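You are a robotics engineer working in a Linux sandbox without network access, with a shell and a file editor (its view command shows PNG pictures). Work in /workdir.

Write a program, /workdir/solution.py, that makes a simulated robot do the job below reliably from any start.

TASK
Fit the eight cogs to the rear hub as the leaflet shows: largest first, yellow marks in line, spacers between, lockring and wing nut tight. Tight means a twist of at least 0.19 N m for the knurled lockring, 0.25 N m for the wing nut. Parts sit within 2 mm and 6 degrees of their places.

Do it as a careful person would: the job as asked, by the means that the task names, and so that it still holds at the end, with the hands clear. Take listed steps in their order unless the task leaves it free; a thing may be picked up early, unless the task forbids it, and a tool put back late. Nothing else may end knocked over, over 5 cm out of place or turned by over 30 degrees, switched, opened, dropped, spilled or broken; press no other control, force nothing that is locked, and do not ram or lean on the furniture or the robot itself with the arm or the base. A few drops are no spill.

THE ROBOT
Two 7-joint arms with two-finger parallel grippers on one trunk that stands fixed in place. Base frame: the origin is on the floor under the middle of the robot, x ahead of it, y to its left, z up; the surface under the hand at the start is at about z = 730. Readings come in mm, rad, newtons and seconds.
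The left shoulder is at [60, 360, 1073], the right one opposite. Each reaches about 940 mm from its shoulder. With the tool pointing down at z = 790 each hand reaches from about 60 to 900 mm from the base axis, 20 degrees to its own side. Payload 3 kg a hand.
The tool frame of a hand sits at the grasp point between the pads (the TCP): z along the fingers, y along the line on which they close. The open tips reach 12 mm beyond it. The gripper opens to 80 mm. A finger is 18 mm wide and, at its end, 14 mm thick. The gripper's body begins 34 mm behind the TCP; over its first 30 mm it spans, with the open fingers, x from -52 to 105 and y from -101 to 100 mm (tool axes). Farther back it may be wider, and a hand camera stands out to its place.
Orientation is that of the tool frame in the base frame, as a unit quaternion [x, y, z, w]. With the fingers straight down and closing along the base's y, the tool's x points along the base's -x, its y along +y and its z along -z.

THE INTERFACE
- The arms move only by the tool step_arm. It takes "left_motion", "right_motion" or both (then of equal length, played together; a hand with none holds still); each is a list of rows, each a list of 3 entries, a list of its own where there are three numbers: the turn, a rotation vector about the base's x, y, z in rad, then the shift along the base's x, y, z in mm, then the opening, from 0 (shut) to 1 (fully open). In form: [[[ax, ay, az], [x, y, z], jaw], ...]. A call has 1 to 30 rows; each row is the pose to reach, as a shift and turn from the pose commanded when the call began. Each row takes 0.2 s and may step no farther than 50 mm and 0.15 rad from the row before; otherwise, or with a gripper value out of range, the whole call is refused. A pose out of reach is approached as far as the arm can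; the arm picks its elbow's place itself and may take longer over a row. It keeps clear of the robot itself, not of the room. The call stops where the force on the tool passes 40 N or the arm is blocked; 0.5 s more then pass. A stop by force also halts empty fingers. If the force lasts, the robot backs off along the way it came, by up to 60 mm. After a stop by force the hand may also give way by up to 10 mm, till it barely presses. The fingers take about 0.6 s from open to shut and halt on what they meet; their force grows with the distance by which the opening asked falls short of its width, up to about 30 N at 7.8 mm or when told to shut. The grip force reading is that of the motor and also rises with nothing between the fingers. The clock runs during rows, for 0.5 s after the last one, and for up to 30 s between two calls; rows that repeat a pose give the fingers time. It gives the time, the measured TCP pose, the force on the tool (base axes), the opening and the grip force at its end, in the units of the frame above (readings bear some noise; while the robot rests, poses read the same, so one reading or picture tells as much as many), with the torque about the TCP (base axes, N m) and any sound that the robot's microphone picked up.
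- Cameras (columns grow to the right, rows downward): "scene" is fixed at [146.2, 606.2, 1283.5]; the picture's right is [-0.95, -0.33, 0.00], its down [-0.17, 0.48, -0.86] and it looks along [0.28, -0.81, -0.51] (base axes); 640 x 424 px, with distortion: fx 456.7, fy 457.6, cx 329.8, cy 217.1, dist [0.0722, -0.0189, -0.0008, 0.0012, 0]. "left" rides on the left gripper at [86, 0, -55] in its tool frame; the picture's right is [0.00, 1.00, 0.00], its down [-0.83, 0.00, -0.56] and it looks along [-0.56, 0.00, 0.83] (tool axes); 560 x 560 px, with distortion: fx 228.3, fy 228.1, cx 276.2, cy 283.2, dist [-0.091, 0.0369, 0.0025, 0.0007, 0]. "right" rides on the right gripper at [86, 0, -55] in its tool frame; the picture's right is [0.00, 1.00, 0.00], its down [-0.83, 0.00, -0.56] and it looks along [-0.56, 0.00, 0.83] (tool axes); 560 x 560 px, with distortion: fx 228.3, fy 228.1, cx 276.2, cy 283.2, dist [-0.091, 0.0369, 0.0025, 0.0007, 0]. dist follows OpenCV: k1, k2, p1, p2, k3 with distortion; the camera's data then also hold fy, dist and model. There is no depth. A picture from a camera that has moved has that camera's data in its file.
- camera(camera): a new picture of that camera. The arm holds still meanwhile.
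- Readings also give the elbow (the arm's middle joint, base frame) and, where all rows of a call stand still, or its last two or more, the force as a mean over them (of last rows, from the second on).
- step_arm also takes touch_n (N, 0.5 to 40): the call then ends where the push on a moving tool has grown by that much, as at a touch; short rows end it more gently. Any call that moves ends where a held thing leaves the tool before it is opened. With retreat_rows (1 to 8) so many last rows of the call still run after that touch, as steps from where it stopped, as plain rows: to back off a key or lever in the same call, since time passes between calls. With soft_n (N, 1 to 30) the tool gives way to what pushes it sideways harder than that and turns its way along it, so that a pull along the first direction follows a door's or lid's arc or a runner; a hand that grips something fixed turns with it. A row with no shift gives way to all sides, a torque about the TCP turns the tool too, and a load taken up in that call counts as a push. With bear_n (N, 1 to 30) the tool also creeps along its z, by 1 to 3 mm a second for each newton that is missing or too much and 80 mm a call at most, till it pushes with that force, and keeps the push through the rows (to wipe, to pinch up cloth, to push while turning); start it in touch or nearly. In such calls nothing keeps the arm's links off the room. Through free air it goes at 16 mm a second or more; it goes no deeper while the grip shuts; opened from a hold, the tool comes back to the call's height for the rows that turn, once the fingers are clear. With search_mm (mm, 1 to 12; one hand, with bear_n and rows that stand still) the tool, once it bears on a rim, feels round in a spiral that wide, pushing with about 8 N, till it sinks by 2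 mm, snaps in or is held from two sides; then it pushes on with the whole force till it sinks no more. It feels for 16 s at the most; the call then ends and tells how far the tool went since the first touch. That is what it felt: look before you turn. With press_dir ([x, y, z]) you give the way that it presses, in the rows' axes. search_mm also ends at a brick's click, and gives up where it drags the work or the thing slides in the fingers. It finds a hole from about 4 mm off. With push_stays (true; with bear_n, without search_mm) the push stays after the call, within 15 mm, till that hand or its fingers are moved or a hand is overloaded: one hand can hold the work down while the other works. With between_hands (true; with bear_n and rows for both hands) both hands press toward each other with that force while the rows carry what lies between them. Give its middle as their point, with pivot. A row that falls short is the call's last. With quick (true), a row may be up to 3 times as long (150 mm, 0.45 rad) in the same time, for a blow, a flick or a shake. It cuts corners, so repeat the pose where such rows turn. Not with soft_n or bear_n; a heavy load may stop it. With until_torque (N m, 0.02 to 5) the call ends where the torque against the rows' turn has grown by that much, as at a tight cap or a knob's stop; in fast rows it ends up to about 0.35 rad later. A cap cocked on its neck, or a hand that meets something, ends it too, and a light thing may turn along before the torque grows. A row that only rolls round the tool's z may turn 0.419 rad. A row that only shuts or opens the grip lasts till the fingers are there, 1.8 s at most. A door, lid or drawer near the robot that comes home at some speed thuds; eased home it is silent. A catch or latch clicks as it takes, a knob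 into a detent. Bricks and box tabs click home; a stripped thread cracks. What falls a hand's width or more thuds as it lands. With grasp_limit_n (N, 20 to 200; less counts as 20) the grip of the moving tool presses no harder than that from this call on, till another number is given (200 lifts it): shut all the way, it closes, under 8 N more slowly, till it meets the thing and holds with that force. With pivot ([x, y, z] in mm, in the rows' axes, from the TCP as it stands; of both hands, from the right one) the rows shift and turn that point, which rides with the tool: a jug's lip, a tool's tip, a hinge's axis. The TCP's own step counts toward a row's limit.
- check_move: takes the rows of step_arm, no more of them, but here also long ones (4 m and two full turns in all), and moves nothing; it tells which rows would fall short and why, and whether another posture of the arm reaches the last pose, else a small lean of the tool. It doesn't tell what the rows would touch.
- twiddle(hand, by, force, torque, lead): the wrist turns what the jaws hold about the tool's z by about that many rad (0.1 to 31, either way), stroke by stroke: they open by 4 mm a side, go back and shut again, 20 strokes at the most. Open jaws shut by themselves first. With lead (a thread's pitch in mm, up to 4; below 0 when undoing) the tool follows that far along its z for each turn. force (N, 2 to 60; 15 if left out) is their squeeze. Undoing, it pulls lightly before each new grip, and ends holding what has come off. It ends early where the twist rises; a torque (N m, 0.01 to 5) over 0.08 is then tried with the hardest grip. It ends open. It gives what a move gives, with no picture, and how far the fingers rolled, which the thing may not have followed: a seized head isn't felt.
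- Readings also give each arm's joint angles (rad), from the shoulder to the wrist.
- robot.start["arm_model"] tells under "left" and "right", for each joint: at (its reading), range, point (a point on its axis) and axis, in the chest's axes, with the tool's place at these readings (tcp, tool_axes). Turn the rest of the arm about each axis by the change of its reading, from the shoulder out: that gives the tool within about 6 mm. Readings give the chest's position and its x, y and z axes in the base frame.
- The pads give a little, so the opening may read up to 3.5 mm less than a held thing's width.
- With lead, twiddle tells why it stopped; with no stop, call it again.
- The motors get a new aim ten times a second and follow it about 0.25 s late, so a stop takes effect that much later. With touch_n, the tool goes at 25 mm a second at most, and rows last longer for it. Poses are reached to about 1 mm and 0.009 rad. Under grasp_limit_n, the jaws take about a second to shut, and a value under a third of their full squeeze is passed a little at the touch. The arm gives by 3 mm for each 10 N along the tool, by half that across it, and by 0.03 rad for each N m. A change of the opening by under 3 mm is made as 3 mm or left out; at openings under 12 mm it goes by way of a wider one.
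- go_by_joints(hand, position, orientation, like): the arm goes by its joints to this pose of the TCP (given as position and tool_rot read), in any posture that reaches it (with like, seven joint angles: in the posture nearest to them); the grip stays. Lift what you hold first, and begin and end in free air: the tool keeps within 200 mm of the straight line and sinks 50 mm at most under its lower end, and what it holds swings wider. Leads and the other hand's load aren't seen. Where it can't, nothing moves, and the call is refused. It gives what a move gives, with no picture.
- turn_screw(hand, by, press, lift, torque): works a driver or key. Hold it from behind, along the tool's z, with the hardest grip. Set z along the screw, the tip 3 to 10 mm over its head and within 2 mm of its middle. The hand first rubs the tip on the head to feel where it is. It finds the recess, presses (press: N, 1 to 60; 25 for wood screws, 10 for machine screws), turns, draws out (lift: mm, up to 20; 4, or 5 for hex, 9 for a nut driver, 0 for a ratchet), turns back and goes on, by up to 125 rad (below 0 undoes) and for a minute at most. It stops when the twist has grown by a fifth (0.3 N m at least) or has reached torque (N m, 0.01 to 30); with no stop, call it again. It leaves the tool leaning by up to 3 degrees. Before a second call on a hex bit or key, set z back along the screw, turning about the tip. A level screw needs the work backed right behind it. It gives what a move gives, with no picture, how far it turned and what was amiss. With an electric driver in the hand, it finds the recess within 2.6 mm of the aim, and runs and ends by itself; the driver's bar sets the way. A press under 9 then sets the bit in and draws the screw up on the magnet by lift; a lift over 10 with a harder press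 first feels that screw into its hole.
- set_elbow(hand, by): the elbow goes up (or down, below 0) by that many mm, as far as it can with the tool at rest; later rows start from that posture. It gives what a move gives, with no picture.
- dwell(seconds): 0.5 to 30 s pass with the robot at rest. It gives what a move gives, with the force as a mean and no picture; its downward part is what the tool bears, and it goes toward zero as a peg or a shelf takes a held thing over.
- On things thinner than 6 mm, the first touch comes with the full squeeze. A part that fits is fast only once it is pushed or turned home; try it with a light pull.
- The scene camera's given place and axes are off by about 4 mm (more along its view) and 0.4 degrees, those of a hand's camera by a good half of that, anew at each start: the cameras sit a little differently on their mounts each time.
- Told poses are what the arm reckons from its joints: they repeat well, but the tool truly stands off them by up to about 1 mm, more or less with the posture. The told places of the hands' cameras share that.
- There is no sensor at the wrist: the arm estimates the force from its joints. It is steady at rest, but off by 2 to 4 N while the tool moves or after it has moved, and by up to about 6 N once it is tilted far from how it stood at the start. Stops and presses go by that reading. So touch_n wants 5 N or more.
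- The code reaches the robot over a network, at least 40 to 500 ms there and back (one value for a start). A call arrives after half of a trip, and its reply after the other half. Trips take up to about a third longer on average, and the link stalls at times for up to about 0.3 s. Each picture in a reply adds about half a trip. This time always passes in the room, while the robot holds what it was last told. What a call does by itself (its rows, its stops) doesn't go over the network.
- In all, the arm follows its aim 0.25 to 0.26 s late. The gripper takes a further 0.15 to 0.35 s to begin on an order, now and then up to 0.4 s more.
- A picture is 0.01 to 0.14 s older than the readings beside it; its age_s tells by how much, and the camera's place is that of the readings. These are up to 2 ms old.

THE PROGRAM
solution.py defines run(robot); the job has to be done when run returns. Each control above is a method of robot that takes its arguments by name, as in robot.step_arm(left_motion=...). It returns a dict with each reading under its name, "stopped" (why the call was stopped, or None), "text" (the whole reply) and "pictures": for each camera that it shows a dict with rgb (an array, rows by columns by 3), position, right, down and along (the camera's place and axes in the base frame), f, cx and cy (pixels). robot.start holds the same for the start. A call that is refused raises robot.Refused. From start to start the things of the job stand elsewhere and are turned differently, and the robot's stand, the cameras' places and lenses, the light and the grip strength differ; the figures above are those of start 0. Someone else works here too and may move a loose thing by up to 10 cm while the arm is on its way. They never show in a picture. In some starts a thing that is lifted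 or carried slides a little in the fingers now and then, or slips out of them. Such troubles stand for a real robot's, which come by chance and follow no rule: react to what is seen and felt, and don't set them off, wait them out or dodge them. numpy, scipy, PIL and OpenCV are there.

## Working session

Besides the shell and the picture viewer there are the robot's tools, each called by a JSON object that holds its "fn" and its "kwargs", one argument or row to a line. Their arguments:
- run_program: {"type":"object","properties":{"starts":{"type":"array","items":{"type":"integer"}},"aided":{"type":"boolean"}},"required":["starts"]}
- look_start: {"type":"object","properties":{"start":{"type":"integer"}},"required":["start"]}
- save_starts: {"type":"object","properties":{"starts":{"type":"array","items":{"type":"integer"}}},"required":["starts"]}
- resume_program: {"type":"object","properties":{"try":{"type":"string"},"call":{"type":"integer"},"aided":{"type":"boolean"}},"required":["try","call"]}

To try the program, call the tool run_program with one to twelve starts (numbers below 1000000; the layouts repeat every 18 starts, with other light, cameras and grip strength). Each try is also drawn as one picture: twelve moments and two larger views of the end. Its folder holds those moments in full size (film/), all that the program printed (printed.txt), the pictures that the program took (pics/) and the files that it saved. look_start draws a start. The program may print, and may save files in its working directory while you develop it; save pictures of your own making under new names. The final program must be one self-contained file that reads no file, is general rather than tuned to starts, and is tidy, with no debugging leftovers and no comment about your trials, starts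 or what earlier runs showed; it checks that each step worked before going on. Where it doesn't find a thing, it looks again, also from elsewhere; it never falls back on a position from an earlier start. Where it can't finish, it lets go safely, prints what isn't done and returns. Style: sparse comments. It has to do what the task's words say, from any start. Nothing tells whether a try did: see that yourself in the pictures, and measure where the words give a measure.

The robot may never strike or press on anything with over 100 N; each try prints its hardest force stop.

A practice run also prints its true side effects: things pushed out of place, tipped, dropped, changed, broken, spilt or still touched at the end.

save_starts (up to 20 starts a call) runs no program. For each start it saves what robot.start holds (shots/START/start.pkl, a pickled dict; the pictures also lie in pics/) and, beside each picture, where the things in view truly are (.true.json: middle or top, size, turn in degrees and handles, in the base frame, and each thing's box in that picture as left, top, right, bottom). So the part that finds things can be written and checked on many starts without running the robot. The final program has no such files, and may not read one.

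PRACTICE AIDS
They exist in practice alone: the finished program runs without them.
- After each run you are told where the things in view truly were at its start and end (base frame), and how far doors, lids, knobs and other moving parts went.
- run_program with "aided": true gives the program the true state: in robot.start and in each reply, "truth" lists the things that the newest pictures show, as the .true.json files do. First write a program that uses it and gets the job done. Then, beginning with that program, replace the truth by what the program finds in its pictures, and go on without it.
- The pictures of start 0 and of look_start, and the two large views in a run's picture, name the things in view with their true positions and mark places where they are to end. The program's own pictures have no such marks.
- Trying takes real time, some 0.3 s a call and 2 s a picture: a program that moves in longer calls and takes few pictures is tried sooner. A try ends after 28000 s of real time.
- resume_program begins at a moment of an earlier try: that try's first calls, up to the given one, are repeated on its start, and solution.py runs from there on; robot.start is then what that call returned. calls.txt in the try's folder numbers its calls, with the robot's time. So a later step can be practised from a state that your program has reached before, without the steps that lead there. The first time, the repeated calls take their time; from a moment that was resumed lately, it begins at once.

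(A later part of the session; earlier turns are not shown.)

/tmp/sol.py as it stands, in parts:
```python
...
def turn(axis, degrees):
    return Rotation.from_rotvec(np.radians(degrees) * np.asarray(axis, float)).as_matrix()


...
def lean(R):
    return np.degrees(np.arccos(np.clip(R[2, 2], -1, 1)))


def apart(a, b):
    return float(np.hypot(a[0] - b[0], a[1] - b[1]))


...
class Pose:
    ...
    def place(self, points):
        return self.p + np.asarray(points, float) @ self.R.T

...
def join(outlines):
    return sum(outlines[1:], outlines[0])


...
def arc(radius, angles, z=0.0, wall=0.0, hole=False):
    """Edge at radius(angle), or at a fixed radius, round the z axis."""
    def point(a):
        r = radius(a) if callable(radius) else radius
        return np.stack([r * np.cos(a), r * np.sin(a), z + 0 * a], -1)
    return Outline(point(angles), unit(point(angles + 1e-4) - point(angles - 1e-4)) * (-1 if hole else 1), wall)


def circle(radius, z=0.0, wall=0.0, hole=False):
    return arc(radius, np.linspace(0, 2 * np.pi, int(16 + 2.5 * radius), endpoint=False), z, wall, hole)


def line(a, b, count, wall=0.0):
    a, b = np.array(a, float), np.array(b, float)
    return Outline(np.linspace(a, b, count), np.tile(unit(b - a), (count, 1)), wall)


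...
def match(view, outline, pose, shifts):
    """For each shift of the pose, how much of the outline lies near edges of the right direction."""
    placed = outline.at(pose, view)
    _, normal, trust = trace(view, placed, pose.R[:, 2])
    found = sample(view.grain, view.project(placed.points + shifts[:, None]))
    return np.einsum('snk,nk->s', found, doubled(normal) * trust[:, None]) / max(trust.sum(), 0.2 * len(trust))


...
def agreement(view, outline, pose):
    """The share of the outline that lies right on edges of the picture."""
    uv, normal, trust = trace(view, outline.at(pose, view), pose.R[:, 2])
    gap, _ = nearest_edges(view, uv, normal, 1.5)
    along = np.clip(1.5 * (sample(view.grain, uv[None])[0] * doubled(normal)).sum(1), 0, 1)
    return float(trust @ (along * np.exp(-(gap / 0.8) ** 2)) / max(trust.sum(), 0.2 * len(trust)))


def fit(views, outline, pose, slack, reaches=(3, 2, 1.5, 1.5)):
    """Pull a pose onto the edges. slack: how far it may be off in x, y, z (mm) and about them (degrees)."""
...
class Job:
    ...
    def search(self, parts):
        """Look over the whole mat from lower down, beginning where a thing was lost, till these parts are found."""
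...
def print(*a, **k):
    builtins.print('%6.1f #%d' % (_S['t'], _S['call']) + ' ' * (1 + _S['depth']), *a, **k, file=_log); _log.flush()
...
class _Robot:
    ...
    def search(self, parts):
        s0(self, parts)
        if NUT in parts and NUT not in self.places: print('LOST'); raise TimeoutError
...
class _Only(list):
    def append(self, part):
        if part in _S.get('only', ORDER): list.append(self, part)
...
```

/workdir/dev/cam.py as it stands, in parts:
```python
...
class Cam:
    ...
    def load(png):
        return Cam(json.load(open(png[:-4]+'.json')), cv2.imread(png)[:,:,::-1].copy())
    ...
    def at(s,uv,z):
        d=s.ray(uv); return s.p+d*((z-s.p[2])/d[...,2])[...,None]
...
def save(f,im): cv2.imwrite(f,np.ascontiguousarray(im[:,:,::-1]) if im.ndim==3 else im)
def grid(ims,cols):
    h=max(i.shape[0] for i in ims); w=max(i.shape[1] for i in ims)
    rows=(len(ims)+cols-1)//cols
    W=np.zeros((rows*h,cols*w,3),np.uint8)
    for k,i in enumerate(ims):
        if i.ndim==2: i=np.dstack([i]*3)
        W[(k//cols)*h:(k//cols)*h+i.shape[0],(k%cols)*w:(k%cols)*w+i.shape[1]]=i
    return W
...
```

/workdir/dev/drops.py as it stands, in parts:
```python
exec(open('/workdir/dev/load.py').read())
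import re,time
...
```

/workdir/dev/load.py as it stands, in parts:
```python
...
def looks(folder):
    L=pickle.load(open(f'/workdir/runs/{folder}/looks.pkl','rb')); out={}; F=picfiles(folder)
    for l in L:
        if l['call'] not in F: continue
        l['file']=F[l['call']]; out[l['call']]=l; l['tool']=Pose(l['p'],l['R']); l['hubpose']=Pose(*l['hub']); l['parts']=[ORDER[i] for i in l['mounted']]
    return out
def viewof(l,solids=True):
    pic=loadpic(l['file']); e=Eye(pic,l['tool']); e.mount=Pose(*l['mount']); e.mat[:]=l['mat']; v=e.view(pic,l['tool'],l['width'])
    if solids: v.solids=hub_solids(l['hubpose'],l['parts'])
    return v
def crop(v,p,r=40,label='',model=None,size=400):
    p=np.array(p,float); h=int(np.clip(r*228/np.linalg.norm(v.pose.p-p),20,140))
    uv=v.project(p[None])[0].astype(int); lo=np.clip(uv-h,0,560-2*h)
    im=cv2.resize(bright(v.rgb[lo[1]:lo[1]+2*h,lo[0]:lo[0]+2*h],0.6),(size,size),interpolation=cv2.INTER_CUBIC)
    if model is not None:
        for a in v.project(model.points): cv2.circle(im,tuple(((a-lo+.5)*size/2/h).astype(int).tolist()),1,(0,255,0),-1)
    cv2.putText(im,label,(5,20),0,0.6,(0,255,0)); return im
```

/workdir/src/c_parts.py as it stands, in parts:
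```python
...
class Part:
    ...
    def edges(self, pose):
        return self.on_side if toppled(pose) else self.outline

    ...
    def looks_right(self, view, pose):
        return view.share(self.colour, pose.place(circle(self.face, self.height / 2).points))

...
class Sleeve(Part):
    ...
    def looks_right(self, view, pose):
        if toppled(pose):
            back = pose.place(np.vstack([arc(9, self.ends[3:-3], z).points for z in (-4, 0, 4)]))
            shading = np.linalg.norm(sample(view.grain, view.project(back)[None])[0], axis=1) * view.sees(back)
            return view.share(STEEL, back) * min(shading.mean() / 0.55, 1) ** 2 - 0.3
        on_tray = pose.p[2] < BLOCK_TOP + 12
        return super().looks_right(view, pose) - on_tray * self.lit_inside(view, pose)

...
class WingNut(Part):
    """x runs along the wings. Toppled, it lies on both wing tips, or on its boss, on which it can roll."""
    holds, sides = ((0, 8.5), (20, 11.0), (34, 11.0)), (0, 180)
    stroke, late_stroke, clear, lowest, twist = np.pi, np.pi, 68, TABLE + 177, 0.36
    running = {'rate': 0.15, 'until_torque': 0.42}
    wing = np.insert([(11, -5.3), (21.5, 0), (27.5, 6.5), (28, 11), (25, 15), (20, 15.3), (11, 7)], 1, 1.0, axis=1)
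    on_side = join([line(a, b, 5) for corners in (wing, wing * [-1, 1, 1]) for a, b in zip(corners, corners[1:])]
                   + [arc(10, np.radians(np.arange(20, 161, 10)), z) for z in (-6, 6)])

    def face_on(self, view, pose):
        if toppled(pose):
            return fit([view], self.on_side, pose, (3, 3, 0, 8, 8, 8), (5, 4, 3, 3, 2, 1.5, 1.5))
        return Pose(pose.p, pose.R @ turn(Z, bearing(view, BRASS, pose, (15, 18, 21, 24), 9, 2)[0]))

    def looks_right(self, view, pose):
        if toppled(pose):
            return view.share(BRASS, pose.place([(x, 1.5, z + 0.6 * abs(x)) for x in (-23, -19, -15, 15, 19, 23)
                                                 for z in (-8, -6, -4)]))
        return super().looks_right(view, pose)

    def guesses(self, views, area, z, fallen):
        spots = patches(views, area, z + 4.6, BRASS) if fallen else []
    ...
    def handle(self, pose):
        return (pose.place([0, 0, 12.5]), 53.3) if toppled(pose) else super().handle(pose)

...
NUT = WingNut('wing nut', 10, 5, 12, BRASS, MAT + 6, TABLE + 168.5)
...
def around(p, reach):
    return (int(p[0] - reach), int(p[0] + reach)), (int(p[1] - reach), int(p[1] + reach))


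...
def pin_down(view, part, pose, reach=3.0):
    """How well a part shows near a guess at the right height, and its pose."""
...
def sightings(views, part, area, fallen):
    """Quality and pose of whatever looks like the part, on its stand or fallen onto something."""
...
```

```bash
cd /workdir; ls runs | tail -12; dev/lg 039_start0 84 100 230; echo; dev/lg 039_start9 68 80 230
```

```text
037_start96
037_start98
037_start99
038_start16
039_start0
039_start1
039_start14
039_start3
039_start4
039_start5
039_start7
039_start9
 139.2 #84 . r 7 357.0 -426.5 949.2 y-38.4 t0.4 w 68.6 g 0.1 F [0.4, 1.7, 2.3] Tz -0.17 q7 0.5 
 141.1 #85 . r 6 356.9 -426.6 801.5 y-38.2 t0.7 w 68.6 g 0.1 F [1.5, 2.1, 2.6] Tz 0.08 q7 0.4 
 141.1 #86 pin wing nut 0.62 P(347.3 -417.7 749.6 y53.8 l88.4) true []
 141.1 #86 < approach Grip(right 357.4 -425.1 751.5 y-36.0 t0.0 ((0, 0.0), 0))
 141.1 #86 > tip_up wing nut Grip(right 357.4 -425.1 751.5 y-36.0 t0.0 ((0, 0.0), 0))
 145.7 #87 . r 11 356.6 -424.6 751.4 y-36.2 t0.1 w 68.6 g 0.1 F [1.2, 2.2, 1.0] Tz 0.07 q7 0.3 {touch_n: 8} 
 147.6 #88 . r 3 356.5 -424.6 751.4 y-35.7 t0.1 w 54.0 g 17.8 F [1.1, 1.5, 0.7] Tz 0.18 q7 0.3 {grasp_limit_n: 20} 
 148.9 #89 . r 3 356.5 -424.6 751.4 y-35.7 t0.1 w 53.7 g 29.2 F [1.0, 1.6, 0.8] Tz 0.18 q7 0.3 {grasp_limit_n: 200} 
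 150.4 #90 . r 4 357.1 -424.4 767.9 y-35.7 t0.1 w 53.7 g 28.8 F [1.4, 1.6, -0.5] Tz -0.22 q7 0.3 
 153.3 #91 . r 11 357.5 -425.0 929.9 y-35.9 t0.6 w 53.7 g 29.4 F [1.1, 2.0, -0.8] Tz -0.42 q7 0.5 
 158.0 #92 . r 20 361.4 -390.8 944.7 y123.5 t0.1 w 53.7 g 28.8 F [1.5, 2.1, 0.9] Tz -0.22 q7 -1.9 
 160.3 #93 . r 8 363.3 -377.0 950.2 y179.9 t0.3 w 53.7 g 29.4 F [0.2, 1.1, 1.0] Tz -0.15 q7 -2.7 
 164.2 #94 . r 14 362.1 -378.4 771.4 y-179.7 t0.2 w 53.7 g 29.6 F [2.3, 2.0, -0.7] Tz 0.1 q7 -2.3 
 166.0 #95 . r 4 363.7 -377.6 751.6 y-179.7 t0.2 w 53.7 g 29.3 F [-1.2, 0.8, -0.4] Tz -0.24 q7 -2.1 {touch_n: 8} [stops so far: 1, the hardest at 40 N, STOP 4 (right hand): the force on the tool passed its limit at 40 N (the readi
 167.7 #96 . r 3 363.7 -377.6 751.6 y-179.7 t0.2 w 68.6 g 0.0 F [-1.2, 1.2, 0.1] Tz -0.24 q7 -2.1 [stops so far: 1, the hardest at 40 N]
 168.8 #97 . r 5 363.6 -378.1 790.8 y-179.7 t0.2 w 68.6 g 0.0 F [2.3, 0.6, 0.1] Tz -0.27 q7 -2.4 ["right hand out of reach, approached as far as the arm can: row 2 (row 2: the arm would meet the robots body; short by 34.0 mm and 0
 168.8 #97 ! tip_up the arm was held up
 168.8 #97 ! mount the arm was held up
 168.8 #97 wing nut: the arm was held up
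 170.1 #98 . l 3 529.7 135.6 950.0 y-0.0 t34.0 w 79.9 g 0.1 F [2.4, 1.4, 1.8] Tz 0.4 q7 0.3 [stops so far: 1, the hardest at 40 N]
 171.1 #99 . l 1 529.7 135.6 950.0 y-0.0 t34.0 w 79.9 g 0.1 F [2.4, 1.5, 1.8] Tz 0.4 q7 0.3 [stops so far: 1, the hardest at 40 N]
 172.8 #100 . r 3 363.7 -378.2 790.8 y-179.8 t0.2 w 79.7 g 0.1 F [2.3, 0.5, 0.1] Tz -0.28 q7 -2.4 [stops so far: 1, the hardest at 40 N]

 136.1 #68 pin wing nut 0.69 P(327.3 -233.3 749.6 y-131.6 l86.6) true []
 136.1 #68 < approach Grip(right 317.9 -225.1 751.5 y139.1 t0.0 ((0, 0.0), 0))
 136.1 #68 > tip_up wing nut Grip(right 317.9 -225.1 751.5 y139.1 t0.0 ((0, 0.0), 0))
 140.7 #69 . r 10 317.6 -225.0 751.8 y139.3 t0.3 w 68.6 g 0.0 F [-0.3, -0.3, -0.9] Tz 0.11 q7 -2.5 {touch_n: 8} 
 142.7 #70 . r 3 317.7 -225.3 751.4 y139.3 t0.4 w 54.3 g 18.3 F [0.0, -0.9, -0.9] Tz 0.1 q7 -2.5 {grasp_limit_n: 20} 
 144.1 #71 . r 3 317.7 -225.3 751.4 y139.3 t0.4 w 54.3 g 22.7 F [0.0, -1.0, -0.9] Tz 0.11 q7 -2.5 {grasp_limit_n: 200} 
 145.7 #72 . r 4 318.2 -225.4 767.7 y139.3 t0.6 w 54.3 g 22.3 F [0.9, -1.5, -0.9] Tz -0.06 q7 -2.5 
 148.7 #73 . r 11 317.8 -225.3 929.6 y139.1 t4.4 w 54.3 g 23.2 F [-0.2, -1.9, -1.1] Tz -0.03 q7 -1.7 
 150.7 #74 . r 6 338.9 -258.0 949.9 y180.0 t0.8 w 54.3 g 22.5 F [0.0, -0.4, -0.7] Tz 0.04 q7 -2.4 
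 154.5 #75 . r 14 339.4 -258.4 771.9 y-179.7 t0.4 w 54.3 g 22.4 F [-0.8, 0.1, -0.8] Tz 0.11 q7 -3.6 
 156.6 #76 . r 5 338.1 -258.1 751.4 y-180.0 t0.2 w 54.3 g 22.6 F [-0.7, -0.5, -0.5] Tz 0.02 q7 -3.7 {touch_n: 8} [stops so far: 1, the hardest at 40 N, STOP 5 (right hand): the force on the tool passed its limit at 40 N (the readi
 158.4 #77 . r 3 338.1 -258.1 751.4 y180.0 t0.3 w 68.2 g 0.0 F [0.0, -1.6, 0.0] Tz 0.04 q7 -3.7 [stops so far: 1, the hardest at 40 N]
 160.7 #78 . r 5 338.1 -258.3 934.7 y179.8 t2.8 w 68.2 g 0.0 F [1.4, -1.9, -0.2] Tz -0.05 q7 -2.4 [stops so far: 1, the hardest at 40 N]
 160.7 #78 < tip_up None
 160.7 #78 > search [wing nut]
 165.6 #79 . r 20 391.6 -292.8 948.6 y22.8 t30.1 w 68.2 g 0.1 F [0.9, -4.2, -2.3] Tz -0.17 q7 -0.2 [stops so far: 1, the hardest at 40 N]
 167.1 #80 . r 3 399.3 -297.9 950.0 y0.1 t34.0 w 68.2 g 0.0 F [1.9, -3.7, -0.7] Tz -0.02 q7 0.1 [stops so far: 1, the hardest at 40 N]
```

```bash
cd /workdir; dev/lg 039_start7 122 145 230; cat dev/load.py
```

```text
 203.9 #122 . r 4 498.3 -267.7 870.2 y0.4 t33.8 w 12.0 g 0.1 F [0.8, -1.8, 0.1] Tz -0.08 q7 -0.1 
 205.1 #124 . r 2 498.2 -267.7 930.1 y0.4 t33.6 w 12.0 g 0.1 F [0.5, 0.0, -2.3] Tz -0.01 q7 -0.0 
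 206.1 #125 . r 2 497.7 -187.4 950.5 y0.0 t34.4 w 12.0 g 0.1 F [1.8, -2.2, 0.9] Tz -0.01 q7 0.1 
 207.4 #126 . r 4 498.8 -187.8 869.4 y-0.4 t33.7 w 12.0 g 0.0 F [2.2, 0.0, -1.9] Tz 0.08 q7 0.0 
 207.4 #127 > take_stock [v,v] [[308,608],[-377,-77]] [wing nut]
 207.4 #127 < take_stock None wit:0.61(466 -244 750)
 207.4 #127 < search None
 209.7 #128 . r 2 498.3 -187.8 930.4 y-0.2 t33.5 w 68.5 g 0.1 F [-0.3, 1.2, -2.4] Tz 0.04 q7 0.1 
 211.7 #129 . r 7 474.2 -249.2 949.2 y-36.2 t0.3 w 68.5 g 0.1 F [0.3, -1.9, -1.3] Tz -0.03 q7 1.0 
 213.5 #130 . r 6 474.0 -251.1 801.9 y-36.0 t0.3 w 68.5 g 0.1 F [0.8, -0.6, 0.5] Tz -0.03 q7 0.5 
 213.5 #131 pin wing nut 0.50 P(464.3 -243.7 749.6 y55.6 l128.8) true []
 213.5 #131 < approach Grip(right 472.5 -249.0 751.5 y-33.1 t0.0 ((0, 0.0), 0))
 213.5 #131 > tip_up wing nut Grip(right 472.5 -249.0 751.5 y-33.1 t0.0 ((0, 0.0), 0))
 217.7 #132 . r 11 472.1 -249.1 751.8 y-32.8 t0.2 w 68.5 g 0.1 F [0.8, -1.4, 1.7] Tz 0.01 q7 0.3 {touch_n: 8} 
 219.6 #133 . r 3 472.1 -249.1 751.7 y-32.8 t0.2 w 55.0 g 17.9 F [0.9, -1.4, 1.7] Tz 0.0 q7 0.3 {grasp_limit_n: 20} 
 220.8 #134 . r 3 472.1 -249.1 751.7 y-32.8 t0.2 w 54.8 g 27.5 F [0.9, -1.3, 1.7] Tz 0.03 q7 0.3 {grasp_limit_n: 200} 
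 222.4 #135 . r 3 472.1 -249.1 751.7 y-32.8 t0.2 w 68.8 g 0.1 F [0.9, -1.5, 1.7] Tz -0.01 q7 0.3 
 222.4 #135 ! take the fingers did not close on it
 222.4 #135 ! tip_up the fingers did not close on it
 222.4 #135 ! mount the fingers did not close on it
 222.4 #135 wing nut: the fingers did not close on it
 223.6 #136 . l 3 629.5 285.6 950.1 y-0.0 t33.9 w 80.0 g 0.1 F [-0.5, -1.1, 1.1] Tz -0.23 q7 0.1 
 224.3 #137 . l 1 629.5 285.6 950.1 y-0.0 t33.9 w 80.0 g 0.1 F [-0.5, -1.0, 1.1] Tz -0.24 q7 0.1 
 225.9 #138 . r 3 472.1 -249.1 751.7 y-32.8 t0.2 w 79.8 g 0.1 F [0.9, -1.4, 1.8] Tz 0.02 q7 0.3 
 229.3 #139 . r 14 472.5 -249.1 949.6 y-32.9 t0.1 w 79.8 g 0.1 F [0.6, 0.2, -1.5] Tz -0.12 q7 1.0 
 231.7 #140 . r 9 579.9 -538.5 980.1 y-32.8 t0.2 w 79.8 g 0.1 F [0.2, -1.9, -0.9] Tz -0.05 q7 0.0 
 234.9 #141 . l 13 473.1 -249.3 949.9 y-33.1 t0.2 w 68.0 g 0.1 F [-0.2, 0.8, 1.2] Tz 0.08 q7 0.5 
 236.7 #142 . l 6 471.5 -248.8 801.7 y-33.1 t0.2 w 68.0 g 0.1 F [0.3, -0.7, 1.9] Tz 0.03 q7 0.5 
 236.7 #143 pin wing nut 0.37 P(466.8 -245.7 749.6 y51.5 l129.3) true []
 236.7 #143 > take_stock [v] [[344,584],[-363,-123]] [wing nut]
 236.7 #143 < take_stock None wit:0.42(468 -246 745)
 239.1 #144 . l 4 471.7 -247.9 949.3 y-33.1 t0.2 w 68.0 g 0.0 F [0.3, -0.7, 0.5] Tz 0.04 q7 0.5 
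 241.5 #145 . l 9 579.3 42.8 980.7 y-32.6 t0.2 w 68.0 g 0.0 F [-1.7, -0.3, 0.8] Tz 0.02 q7 0.0 
import glob,sys,pickle,json,os
sys.path.insert(0,'/workdir/dev')
for _f in sorted(glob.glob('/workdir/src/[a-y]_*.py')): exec(compile(open(_f).read(),_f,'exec'))
from cam import save,grid,bright
np.set_printoptions(suppress=True,linewidth=200,precision=2)
STARTS=(18,20,21,22,24,26,29,31,34,35)
COGT={21:(-35,215,-80),19:(-140,310,-115),17:(80,215,-60),16:(80,320,-105),15:(-148,200,-90),14:(-35,325,-70),13:(80,120,-125),12:(-35,112,-75)}
SP=[(-80,-125),(70,-125),(-5,-165),(70,-205),(-5,-245),(70,-285),(-5,-325)]
def loadpic(png):
    d=json.load(open(png[:-4]+'.json')); d['rgb']=cv2.imread(png)[:,:,::-1].copy(); return d
def start_eyes(n):
    st=pickle.load(open(f'/workdir/shots/{n%18}/start.pkl','rb'))
    return st,{s:Eye(st['pictures'][s],Pose(st[s+'_position'],Rotation.from_quat(st[s+'_tool_rot']).as_matrix())) for s in('left','right')}
def dataset(n):
    d=pickle.load(open(f'/workdir/runs/018_start{n}/views.pkl','rb')); st,eyes=start_eyes(n); d['eyes']=eyes; d['q']={}
    for s,e in eyes.items():
        V=[v for v in d['views'] if v['side']==s]
        d['q'][s]=e.calibrate([v['pic'] for v in V[:3]],V[0]['width'])
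    d['V']=[eyes[v['side']].view(v['pic'],toolof(v['pic'],v['side']),v['width']) for v in d['views']]
    for s,e in eyes.items(): e.mat[:]=mat_tint([v for v,u in zip(d['V'],d['views']) if u['side']==s][:1],d['H'])
    return d
def overlay(view,placed,up=Z,scale=3,pad=12,box=None,g=0.6):
    uv,n,w=trace(view,placed,up)
    lo=np.clip(uv.min(0)-pad,0,540).astype(int); hi=np.clip(uv.max(0)+pad,20,560).astype(int)
    if box is not None: m=np.clip((lo+hi)//2,box//2,560-box//2); lo,hi=m-box//2,m+box//2
    im=cv2.resize(bright(view.rgb[lo[1]:hi[1],lo[0]:hi[0]],g),None,fx=scale,fy=scale,interpolation=cv2.INTER_CUBIC)
    for a,ww in zip(uv,w): cv2.circle(im,tuple(((a-lo+.5)*scale).astype(int).tolist()),1,(0,255,0) if ww>0.3 else (255,0,255) if ww>0 else (0,0,255),-1)
    return im

_a=np.radians(34.18); MOUNT=Pose([85.7,0,-55.1],np.array([[0,1,0],[-np.cos(_a),0,-np.sin(_a)],[-np.sin(_a),0,np.cos(_a)]]).T)
def campose(p): return Pose(p['position'],Rotation.from_matrix(np.array([p['right'],p['down'],p['along']],float).T).as_matrix())
def toolof(pic,side): return (campose(pic)@MOUNT.inverse()).moved([0.8,0.4,1.35] if side=='right' else [0,0,-0.2])
def runeyes(folder):
    eyes={}
    for s in('left','right'):
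        p=loadpic(f'{folder}/pics/000_{s}.png'); eyes[s]=Eye(p,toolof(p,s)); eyes[s].q=eyes[s].calibrate([p],80); eyes[s].mat[:]=(-0.31,0.03)
    return eyes
def picfiles(folder):
    calls=[int(l.split()[0]) for l in open(f'/workdir/runs/{folder}/calls.txt') if 'camera' in l]
    files=sorted((f for f in glob.glob(f'/workdir/runs/{folder}/pics/*.png') if not os.path.basename(f).startswith('000')),key=lambda f:int(os.path.basename(f).split('_')[0]))
    return dict(zip(calls[::-1],files[::-1]))
def looks(folder):
    L=pickle.load(open(f'/workdir/runs/{folder}/looks.pkl','rb')); out={}; F=picfiles(folder)
    for l in L:
        if l['call'] not in F: continue
        l['file']=F[l['call']]; out[l['call']]=l; l['tool']=Pose(l['p'],l['R']); l['hubpose']=Pose(*l['hub']); l['parts']=[ORDER[i] for i in l['mounted']]
    return out
def viewof(l,solids=True):
    pic=loadpic(l['file']); e=Eye(pic,l['tool']); e.mount=Pose(*l['mount']); e.mat[:]=l['mat']; v=e.view(pic,l['tool'],l['width'])
    if solids: v.solids=hub_solids(l['hubpose'],l['parts'])
    return v
def crop(v,p,r=40,label='',model=None,size=400):
    p=np.array(p,float); h=int(np.clip(r*228/np.linalg.norm(v.pose.p-p),20,140))
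    uv=v.project(p[None])[0].astype(int); lo=np.clip(uv-h,0,560-2*h)
    im=cv2.resize(bright(v.rgb[lo[1]:lo[1]+2*h,lo[0]:lo[0]+2*h],0.6),(size,size),interpolation=cv2.INTER_CUBIC)
    if model is not None:
        for a in v.project(model.points): cv2.circle(im,tuple(((a-lo+.5)*size/2/h).astype(int).tolist()),1,(0,255,0),-1)
    cv2.putText(im,label,(5,20),0,0.6,(0,255,0)); return im
```

```bash
cd /workdir; for d in runs/039_start*; do echo "-- $d"; grep -A4 "> tip_up" $d/log.txt | grep -E "tip_up|200\}" | sed -E 's/ +/ /g; s/.*tip_up wing nut Grip\((\w+).*/\1/; s/.* w ([0-9.]+) g ([0-9.]+).*/w \1 g \2/' | tr '\n' ' '; echo; done; dev/ev 039_start14 150 | head -50
```

```text
-- runs/039_start0
right w 53.7 g 29.2 right w 53.7 g 28.7 
-- runs/039_start1

-- runs/039_start14
right w 54.2 g 30.2 
-- runs/039_start3
right w 53.8 g 22.4 right w 53.8 g 22.8 right w 54.1 g 22.8 
-- runs/039_start4
right w 53.9 g 28.4 right w 54.9 g 28.9 
-- runs/039_start5
right w 53.7 g 24.2 right w 54.8 g 24.7 right w 54.8 g 25.1 
-- runs/039_start7
right w 53.8 g 27.0 right w 54.0 g 27.5 right w 54.8 g 27.5 right w 54.8 g 27.8 left w 54.8 g 27.6 
-- runs/039_start9
right w 54.6 g 22.5 left w 54.5 g 22.4 right w 54.3 g 22.7 right w 54.0 g 22.6 right w 54.7 g 23.0 
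--- 039_start14
21.3 #15 ========= wing nut real 66
35.7 #18 pin wing nut 0.79 P(340.5 -284.5 745.0 y90.5 l0.0) true []
35.7 #18 < approach Grip(right 340.5 -284.5 753.5 y90.5 t0.0 ((0, 8.5), 0))
51.6 #25 r heard: thud
53.6 #26 DROPPED
53.6 #26 ! mount dropped on purpose
67.3 #37 < take_stock None wit:0.67(310 -223 750)
73.6 #41 pin wing nut 0.67 P(309.4 -223.5 749.6 y-115.1 l86.1) true []
73.6 #41 < approach Grip(right 298.2 -218.1 753.1 y-25.6 t2.0 ((0, 0.0), 0))
102.4 #58 < take_stock None wit:0.83(352 -230 745)
109.4 #62 pin wing nut 0.63 P(351.5 -231.2 745.0 y-81.9 l0.0) true []
109.4 #62 < approach Grip(right 351.7 -232.6 756.0 y-81.9 t34.0 ((34, 11.0), 0))
122.6 #69 r heard: thud
124.9 #70 DROPPED
124.9 #70 ! mount dropped on purpose
138.0 #81 < take_stock None wit:0.63(410 -208 750)
145.4 #85 pin wing nut 0.26 P(410.7 -208.2 749.6 y72.1 l126.8) true []
145.4 #85 < take_stock None wit:0.59(410 -208 745)
154.2 #89 pin wing nut 0.29 P(412.2 -209.0 745.0 y67.0 l0.0) true []
154.2 #89 < take_stock None wit:0.67(410 -207 750)
161.4 #93 pin wing nut 0.23 P(410.4 -208.3 749.6 y71.5 l126.8) true []
161.4 #93 < take_stock None wit:0.54(410 -208 745)
169.0 #97 pin wing nut 0.27 P(412.0 -208.7 745.0 y68.0 l0.0) true []
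169.0 #97 < take_stock None wit:0.66(410 -207 750)
176.3 #101 pin wing nut 0.23 P(410.4 -208.5 749.6 y71.7 l126.5) true []
176.3 #101 < take_stock None wit:0.57(410 -208 745)
183.9 #105 pin wing nut 0.28 P(412.1 -208.7 745.0 y67.5 l0.0) true []
183.9 #105 < take_stock None wit:0.64(410 -207 750)
183.9 #105 ! mount it was not where it seemed to be
196.6 #112 pin wing nut 0.23 P(410.2 -208.3 749.6 y71.8 l126.6) true []
196.6 #112 < take_stock None wit:0.58(410 -208 745)
204.3 #116 pin wing nut 0.30 P(411.8 -208.5 745.0 y67.5 l0.0) true []
204.3 #116 < take_stock None wit:0.64(410 -207 750)
211.7 #120 pin wing nut 0.16 P(410.7 -208.5 749.6 y71.6 l126.6) true []
211.7 #120 < take_stock None wit:0.59(410 -208 745)
219.7 #124 pin wing nut 0.31 P(412.0 -208.5 745.0 y67.5 l0.0) true []
219.7 #124 < take_stock None wit:0.66(410 -207 750)
227.6 #128 pin wing nut 0.19 P(411.3 -208.4 749.6 y71.7 l126.5) true []
227.6 #128 < take_stock None wit:0.59(411 -208 745)
235.9 #132 pin wing nut 0.27 P(412.2 -208.5 745.0 y68.0 l0.0) true []
235.9 #132 < take_stock None wit:0.66(410 -207 750)
235.9 #132 ! mount it was not where it seemed to be
249.0 #139 pin wing nut 0.25 P(410.4 -208.5 749.6 y71.2 l126.5) true []
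249.0 #139 < take_stock None wit:0.56(410 -208 745)
256.7 #143 pin wing nut 0.32 P(412.1 -208.7 745.0 y66.2 l0.0) true []
256.7 #143 < take_stock None wit:0.64(410 -207 750)
265.3 #147 pin wing nut 0.25 P(411.1 -208.6 749.6 y71.2 l126.7) true []
265.3 #147 < take_stock None wit:0.58(410 -208 745)
274.2 #151 pin wing nut 0.31 P(412.2 -208.5 745.0 y67.3 l0.0) true []
```

```bash
cd /workdir; cat > /tmp/t1.py <<'E'
exec(open('/workdir/dev/load.py').read())
L=looks('039_start14')
ims=[]
for c in (78,81,85,89):
    if c not in L: print('no',c, [k for k in L if 70<k<95]); continue
    v=viewof(L[c])
    pose=Pose([410.7,-208.2,749.6],turn(Z,72)@turn(X,126.8))
    ims.append(crop(v,pose.p,45,f'{c}',None))
    up=Pose([410,-208,745],turn(Z,67))
    S=sightings([v],NUT,around(pose.p,120),True)
    print(c,[( '%.2f'%q, p.p.round(1).tolist(), round(p.yaw), round(lean(p.R))) for q,p in sorted(S,key=lambda s:-s[0])[:5]])
    q,p=max(S,key=lambda s:s[0])
    ims.append(crop(v,pose.p,45,'%.2f'%q,NUT.edges(p).at(p,v)))
    q,p=pin_down(v,NUT,pose,4)
    ims.append(crop(v,pose.p,45,'pin %.2f lr %.2f'%(q,NUT.looks_right(v,p)),NUT.edges(p).at(p,v)))
save('/tmp/o.png',grid(ims,3)) if True else 0
E
python3 /tmp/t1.py; grep -n "def save\|def grid" -A4 dev/cam.py
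```

```text
no 78 [77, 81, 85, 89, 93]
81 [('0.56', [410.2, -208.5, 749.6], 72, 128), ('0.52', [412.1, -208.3, 740.6], 70, 122), ('0.43', [407.6, -207.5, 736.0], 78, 0), ('0.35', [405.5, -206.9, 745.0], 79, 0), ('0.34', [408.1, -205.0, 763.6], 71, 134)]
85 [('0.59', [409.8, -208.1, 745.0], 72, 0), ('0.56', [416.7, -210.4, 736.0], 70, 0), ('0.46', [398.3, -204.4, 759.0], 70, 0), ('0.44', [414.1, -206.6, 740.6], 70, 130), ('0.30', [398.7, -203.7, 763.6], 73, 134)]
89 [('0.66', [410.0, -207.3, 749.6], 72, 127), ('0.51', [413.1, -200.2, 740.6], 71, 129), ('0.40', [404.9, -218.6, 763.6], 73, 124), ('0.33', [414.1, -200.9, 736.0], 62, 0), ('0.33', [406.7, -220.3, 759.0], 74, 0)]
40:def save(f,im): cv2.imwrite(f,np.ascontiguousarray(im[:,:,::-1]) if im.ndim==3 else im)
41:def grid(ims,cols):
42-    h=max(i.shape[0] for i in ims); w=max(i.shape[1] for i in ims)
43-    rows=(len(ims)+cols-1)//cols
44-    W=np.zeros((rows*h,cols*w,3),np.uint8)
45-    for k,i in enumerate(ims):
```

View /tmp/o.png

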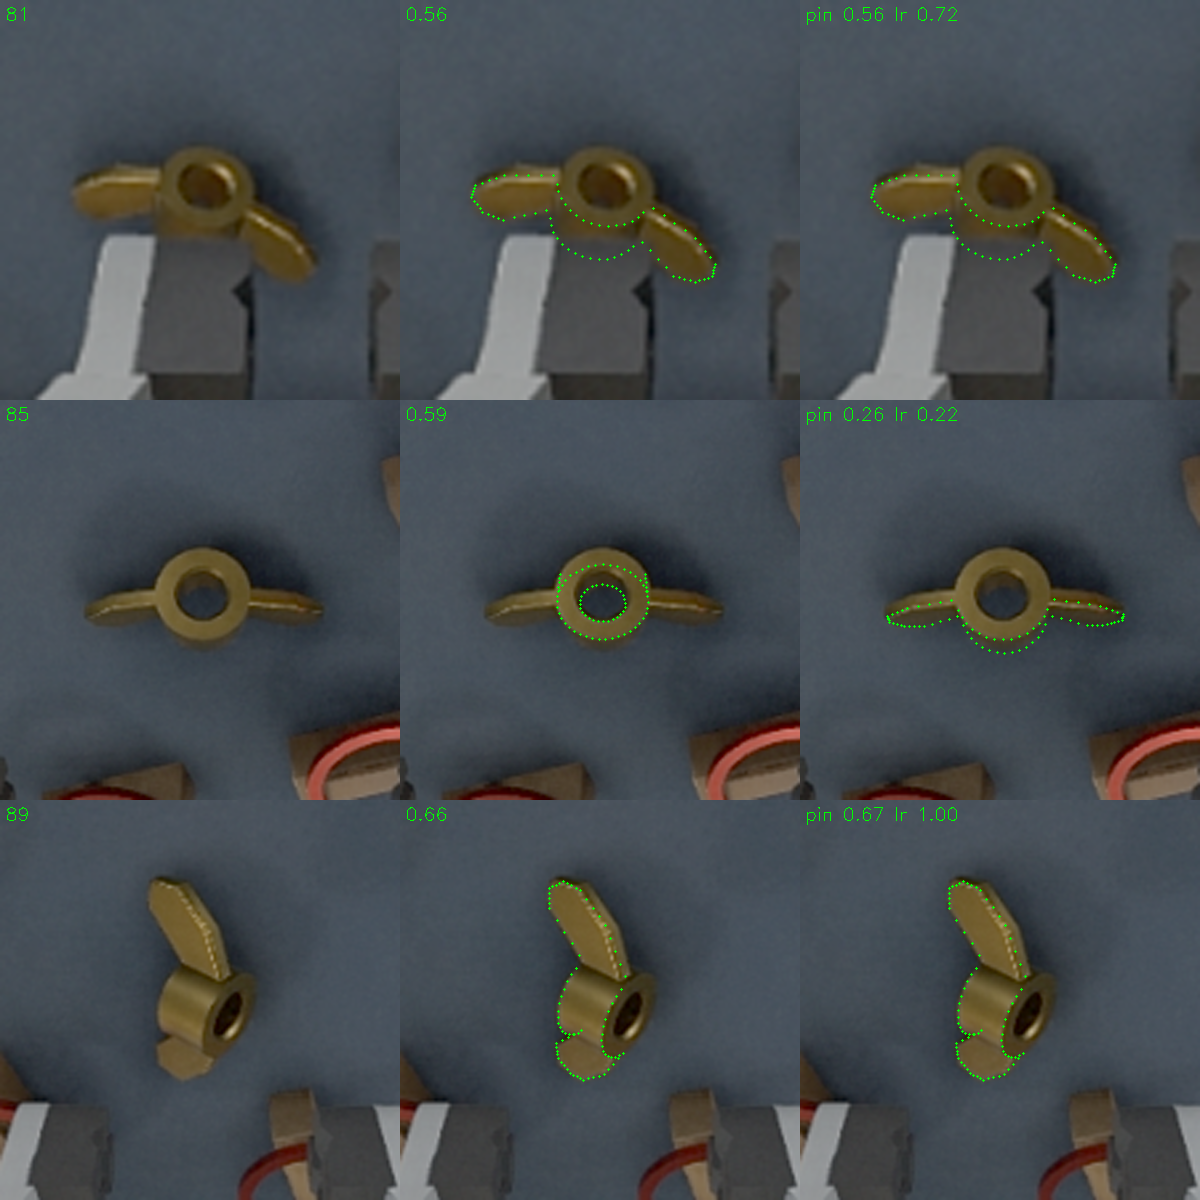

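```bash
cd /workdir; python3 - <<'E'
import re
f='src/c_parts.py'; s=open(f).read()
s=s.replace('''    wing = np.insert([(11, -5.3), (21.5, 0), (27.5, 6.5), (28, 11), (25, 15), (20, 15.3), (11, 7)], 1, 1.0, axis=1)
    on_side = join([line(a, b, 5) for corners in (wing, wing * [-1, 1, 1]) for a, b in zip(corners, corners[1:])]
                   + [arc(10, np.radians(np.arange(20, 161, 10)), z) for z in (-6, 6)])

''','''    wing = np.insert([(11, -5.3), (21.5, 0), (27.5, 6.5), (28, 11), (25, 15), (20, 15.3), (11, 7)], 1, 1.0, axis=1)
    on_side = join([line(a, b, 5) for corners in (wing, wing * [-1, 1, 1]) for a, b in zip(corners, corners[1:])]
                   + [arc(10, np.radians(np.arange(20, 161, 10)), z) for z in (-6, 6)])
    on_tips = on_side + circle(10, -6) + circle(5, -6)

    def edges(self, pose):
        return self.on_tips if lean(pose.R) > 110 else super().edges(pose)

''')
s=s.replace("return fit([view], self.on_side, pose, (3, 3, 0, 8, 8, 8)","return fit([view], self.edges(pose), pose, (3, 3, 0, 8, 8, 8)")
s=s.replace("[(x, 1.5, z + 0.6 * abs(x)) for x in","[(x, 0, z + 0.6 * abs(x)) for x in")
s=s.replace("(pose.place([0, 0, 12.5]), 53.3)","(pose.place([0, 0, 12.5]), 55.0)")
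open(f,'w').write(s)
E
cat > /tmp/t2.py <<'E'
exec(open('/workdir/dev/load.py').read())
import re
from multiprocessing import Pool
def work(d):
    out=[];L=looks(d); n=0
    for l in open(f'/workdir/runs/{d}/log.txt'):
        m=re.search(r'#(\d+) +pin wing nut (\S+) P\((\S+) (\S+) (\S+) y(\S+) l(\S+)\)',l)
        if not m or int(m[1]) not in L: continue
        c=int(m[1]); p=np.array([float(m[3]),float(m[4]),float(m[5])]); v=viewof(L[c])
        n+=1
        if d.endswith('14') and n>9: break
        S=sightings([v],NUT,around(p,60),True)
        S=[(q,P) for q,P in S if apart(P.p,p)<25 and 744<P.p[2]<751]
        def best(f):
            c=[(q,P) for q,P in S if f(lean(P.R))]
            if not c: return '   -   '
            q,P=max(c,key=lambda s:s[0]); return '%.2f l%3.0f'%(q,lean(P.R))
        out.append(f'{d[4:]} #{c} was {m[2]} l{float(m[7]):3.0f} | up {best(lambda a:a<60)} | boss {best(lambda a:60<a<110)} | tips {best(lambda a:a>110)}')
    return out
with Pool(4) as P:
    for o in P.map(work,[os.path.basename(d) for d in sorted(glob.glob('/workdir/runs/039*'))]): print('\n'.join(o))
E
nproc; time python3 /tmp/t2.py
```

```text
2
start0 #17 was 0.75 l  0 | up 0.75 l  0 | boss 0.06 l 91 | tips 0.08 l129
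start0 #40 was 0.74 l  0 | up 0.73 l  0 | boss 0.03 l 89 | tips 0.06 l119
start0 #63 was 0.73 l  0 | up 0.73 l  0 | boss 0.03 l 90 | tips 0.06 l117
start0 #86 was 0.62 l 88 | up 0.36 l  0 | boss 0.66 l 88 | tips 0.23 l129
start0 #113 was 0.76 l 92 | up 0.43 l  0 | boss 0.73 l 91 | tips 0.07 l130
start0 #134 was 0.73 l  0 | up 0.73 l  0 | boss 0.03 l 91 | tips 0.07 l129
start1 #18 was 0.01 l  0 | up    -    | boss    -    | tips    -   
start1 #22 was 0.50 l  0 | up 0.50 l  0 | boss 0.05 l 90 | tips 0.05 l120
start1 #26 was 0.84 l  0 | up 0.84 l  0 | boss 0.04 l 94 | tips 0.08 l129
start1 #49 was 0.35 l  0 | up 0.53 l  0 | boss 0.04 l 91 | tips 0.06 l123
start1 #51 was 0.45 l  0 | up 0.43 l  0 | boss 0.04 l 88 | tips 0.06 l124
start1 #74 was 0.23 l  0 | up 0.36 l  0 | boss 0.14 l 93 | tips 0.20 l126
start14 #18 was 0.79 l  0 | up 0.79 l  0 | boss 0.06 l 93 | tips 0.04 l132
start14 #41 was 0.67 l 86 | up 0.26 l  0 | boss 0.67 l 86 | tips 0.31 l132
start14 #62 was 0.63 l  0 | up 0.63 l  0 | boss 0.03 l 93 | tips 0.10 l137
start14 #85 was 0.26 l127 | up 0.59 l  0 | boss 0.16 l 98 | tips 0.61 l127
start14 #89 was 0.29 l  0 | up 0.28 l  0 | boss 0.20 l 93 | tips 0.65 l127
start14 #93 was 0.23 l127 | up 0.54 l  0 | boss 0.11 l 92 | tips 0.59 l127
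start14 #97 was 0.27 l  0 | up 0.28 l  0 | boss 0.22 l 94 | tips 0.66 l127
start14 #101 was 0.23 l126 | up 0.57 l  0 | boss 0.32 l103 | tips 0.63 l127
start14 #105 was 0.28 l  0 | up 0.28 l  0 | boss 0.20 l 95 | tips 0.64 l127
start3 #18 was 0.82 l  0 | up 0.82 l  0 | boss 0.03 l 87 | tips 0.08 l130
start3 #41 was 0.76 l  0 | up 0.76 l  0 | boss 0.04 l 88 | tips 0.06 l116
start3 #64 was 0.66 l 90 | up 0.32 l  0 | boss 0.64 l 89 | tips 0.28 l136
start3 #85 was 0.80 l  0 | up 0.80 l  0 | boss 0.02 l 87 | tips 0.09 l129
start3 #116 was 0.69 l 87 | up 0.41 l  0 | boss 0.58 l 90 | tips 0.18 l129
start3 #167 was 0.78 l 91 | up 0.42 l  0 | boss 0.15 l 90 | tips 0.27 l129
start3 #188 was 0.81 l  0 | up 0.81 l  0 | boss 0.03 l 86 | tips 0.09 l130
start4 #65 was 0.61 l  0 | up 0.61 l  0 | boss 0.08 l 89 | tips 0.06 l132
start4 #88 was 0.51 l 89 | up 0.31 l  0 | boss 0.58 l 89 | tips 0.14 l122
start4 #108 was 0.45 l129 | up 0.53 l  0 | boss 0.18 l 92 | tips 0.36 l127
start4 #120 was 0.19 l127 | up 0.46 l  0 | boss 0.09 l 90 | tips 0.43 l132
start4 #125 was 0.28 l  0 | up 0.29 l  0 | boss 0.06 l 87 | tips 0.61 l125
start4 #130 was 0.27 l127 | up 0.31 l  0 | boss 0.04 l 93 | tips 0.11 l128
start5 #17 was 0.80 l  0 | up 0.81 l  0 | boss 0.02 l 95 | tips 0.06 l133
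start5 #40 was 0.75 l  0 | up 0.75 l  0 | boss 0.03 l 89 | tips 0.05 l132
start5 #63 was 0.68 l 93 | up 0.43 l  0 | boss 0.67 l 91 | tips 0.32 l127
start5 #84 was 0.80 l  0 | up 0.79 l  0 | boss 0.03 l 84 | tips 0.07 l135
start5 #107 was 0.17 l127 | up 0.47 l  0 | boss 0.08 l 92 | tips 0.18 l126
start5 #111 was 0.22 l  0 | up 0.24 l  0 | boss 0.07 l 93 | tips 0.55 l127
start5 #115 was 0.49 l130 | up 0.46 l  0 | boss 0.10 l 91 | tips 0.56 l126
start5 #127 was 0.64 l130 | up 0.32 l  0 | boss 0.43 l 99 | tips 0.43 l125
start5 #139 was 0.14 l130 | up 0.37 l  0 | boss 0.08 l 87 | tips 0.13 l129
start7 #18 was 0.80 l  0 | up 0.80 l  0 | boss 0.03 l 90 | tips 0.09 l130
start7 #41 was 0.71 l 87 | up 0.40 l  0 | boss 0.71 l 87 | tips 0.17 l128
start7 #64 was 0.70 l 89 | up 0.43 l  0 | boss 0.68 l 89 | tips 0.27 l128
start7 #85 was 0.80 l  0 | up 0.80 l  0 | boss 0.04 l 92 | tips 0.09 l130
start7 #108 was 0.74 l  0 | up 0.74 l  0 | boss 0.03 l 83 | tips 0.06 l122
start7 #131 was 0.50 l129 | up 0.44 l  0 | boss 0.22 l 92 | tips 0.19 l123
start7 #143 was 0.37 l129 | up 0.42 l  0 | boss 0.10 l 96 | tips 0.43 l130
start7 #148 was 0.34 l  0 | up 0.34 l  0 | boss 0.31 l 97 | tips 0.61 l127
start7 #153 was 0.63 l131 | up 0.36 l  0 | boss 0.48 l101 | tips 0.54 l135
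start7 #165 was 0.52 l136 | up 0.45 l  0 | boss 0.10 l 96 | tips 0.42 l130
start9 #18 was 0.79 l  0 | up 0.78 l  0 | boss 0.03 l 92 | tips 0.08 l130
start9 #41 was 0.60 l115 | up 0.38 l  0 | boss 0.45 l 99 | tips 0.32 l118
start9 #53 was 0.63 l114 | up 0.39 l  0 | boss 0.56 l107 | tips 0.39 l135
start9 #66 was 0.36 l112 | up 0.37 l  0 | boss 0.69 l 87 | tips 0.08 l113
start9 #68 was 0.69 l 87 | up 0.36 l  0 | boss 0.52 l 90 | tips 0.19 l131
start9 #98 was 0.78 l 92 | up 0.42 l  0 | boss 0.77 l 92 | tips 0.18 l131
start9 #119 was 0.79 l  0 | up 0.79 l  0 | boss 0.03 l 93 | tips 0.09 l125
start9 #142 was 0.70 l129 | up 0.29 l  0 | boss 0.45 l102 | tips 0.45 l130
start9 #154 was 0.15 l127 | up 0.54 l  0 | boss 0.07 l 93 | tips 0.26 l133
start9 #159 was 0.24 l  0 | up 0.24 l  0 | boss 0.13 l 92 | tips 0.61 l126
start9 #164 was 0.18 l127 | up 0.48 l  0 | boss 0.15 l 91 | tips 0.39 l127
start9 #169 was 0.30 l  0 | up 0.29 l  0 | boss 0.39 l 96 | tips 0.63 l125
start9 #174 was 0.19 l127 | up 0.32 l  0 | boss 0.09 l 92 | tips 0.44 l127
real	0m35.569s
user	1m0.977s
sys	0m0.456s
```

```bash
cd /workdir; cat > /tmp/t3.py <<'E'
exec(open('/workdir/dev/load.py').read())
import re
cases=[('4',108),('4',120),('4',130),('5',107),('5',127),('5',139),('7',131),('7',143),('7',165),('9',41),('9',142),('9',154),('9',164),('9',174),('1',49),('1',74)]
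ims=[]
for s,c in cases:
    d='039_start'+s; L=looks(d)
    for l in open(f'/workdir/runs/{d}/log.txt'):
        m=re.search(r'#%d +pin wing nut (\S+) P\((\S+) (\S+) (\S+) y(\S+) l(\S+)\)'%c,l)
        if m: break
    p=np.array([float(m[2]),float(m[3]),749.6]); v=viewof(L[c])
    q,P=pin_down(v,NUT,Pose(p,turn(Z,float(m[5]))@turn(X,126)),6)
    e=NUT.edges(P)
    ims.append(crop(v,p,40,'%s#%d %.2f lr%.2f l%.0f'%(s,c,q,NUT.looks_right(v,P),lean(P.R)),e.at(P,v),size=320))
    print(s,c,'agree %.2f match %.2f'%(agreement(v,e,P),match(v,e,P,np.zeros((1,3)))[0]), P.p-p)
save('/tmp/o.png',grid(ims,4))
E
python3 /tmp/t3.py
```

```text
4 108 agree 0.54 match 0.63 [2.15 0.23 0.  ]
4 120 agree 0.53 match 0.67 [0.   0.08 0.  ]
4 130 agree 0.59 match 0.69 [-0.06  0.01  0.  ]
5 107 agree 0.48 match 0.59 [-0.02 -0.05  0.  ]
5 127 agree 0.43 match 0.43 [ 0.04 -0.01  0.  ]
5 139 agree 0.53 match 0.57 [-1.28  0.31 -0.  ]
7 131 agree 0.58 match 0.64 [ 2.94 -1.55 -0.  ]
7 143 agree 0.54 match 0.62 [-0.26  0.27  0.  ]
7 165 agree 0.53 match 0.64 [ 1.06 -0.61  0.  ]
9 41 agree 0.41 match 0.49 [ 6.75  7.44 -0.  ]
9 142 agree 0.42 match 0.47 [ 0.03  0.29 -0.  ]
9 154 agree 0.60 match 0.65 [-0.07  0.09  0.  ]
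9 164 agree 0.58 match 0.63 [-0.07  0.09  0.  ]
9 174 agree 0.63 match 0.63 [-0.02  0.08  0.  ]
1 49 agree 0.28 match 0.33 [ 4.94 -5.06 -0.  ]
1 74 agree 0.37 match 0.50 [ 0.21  5.11 -0.  ]
```

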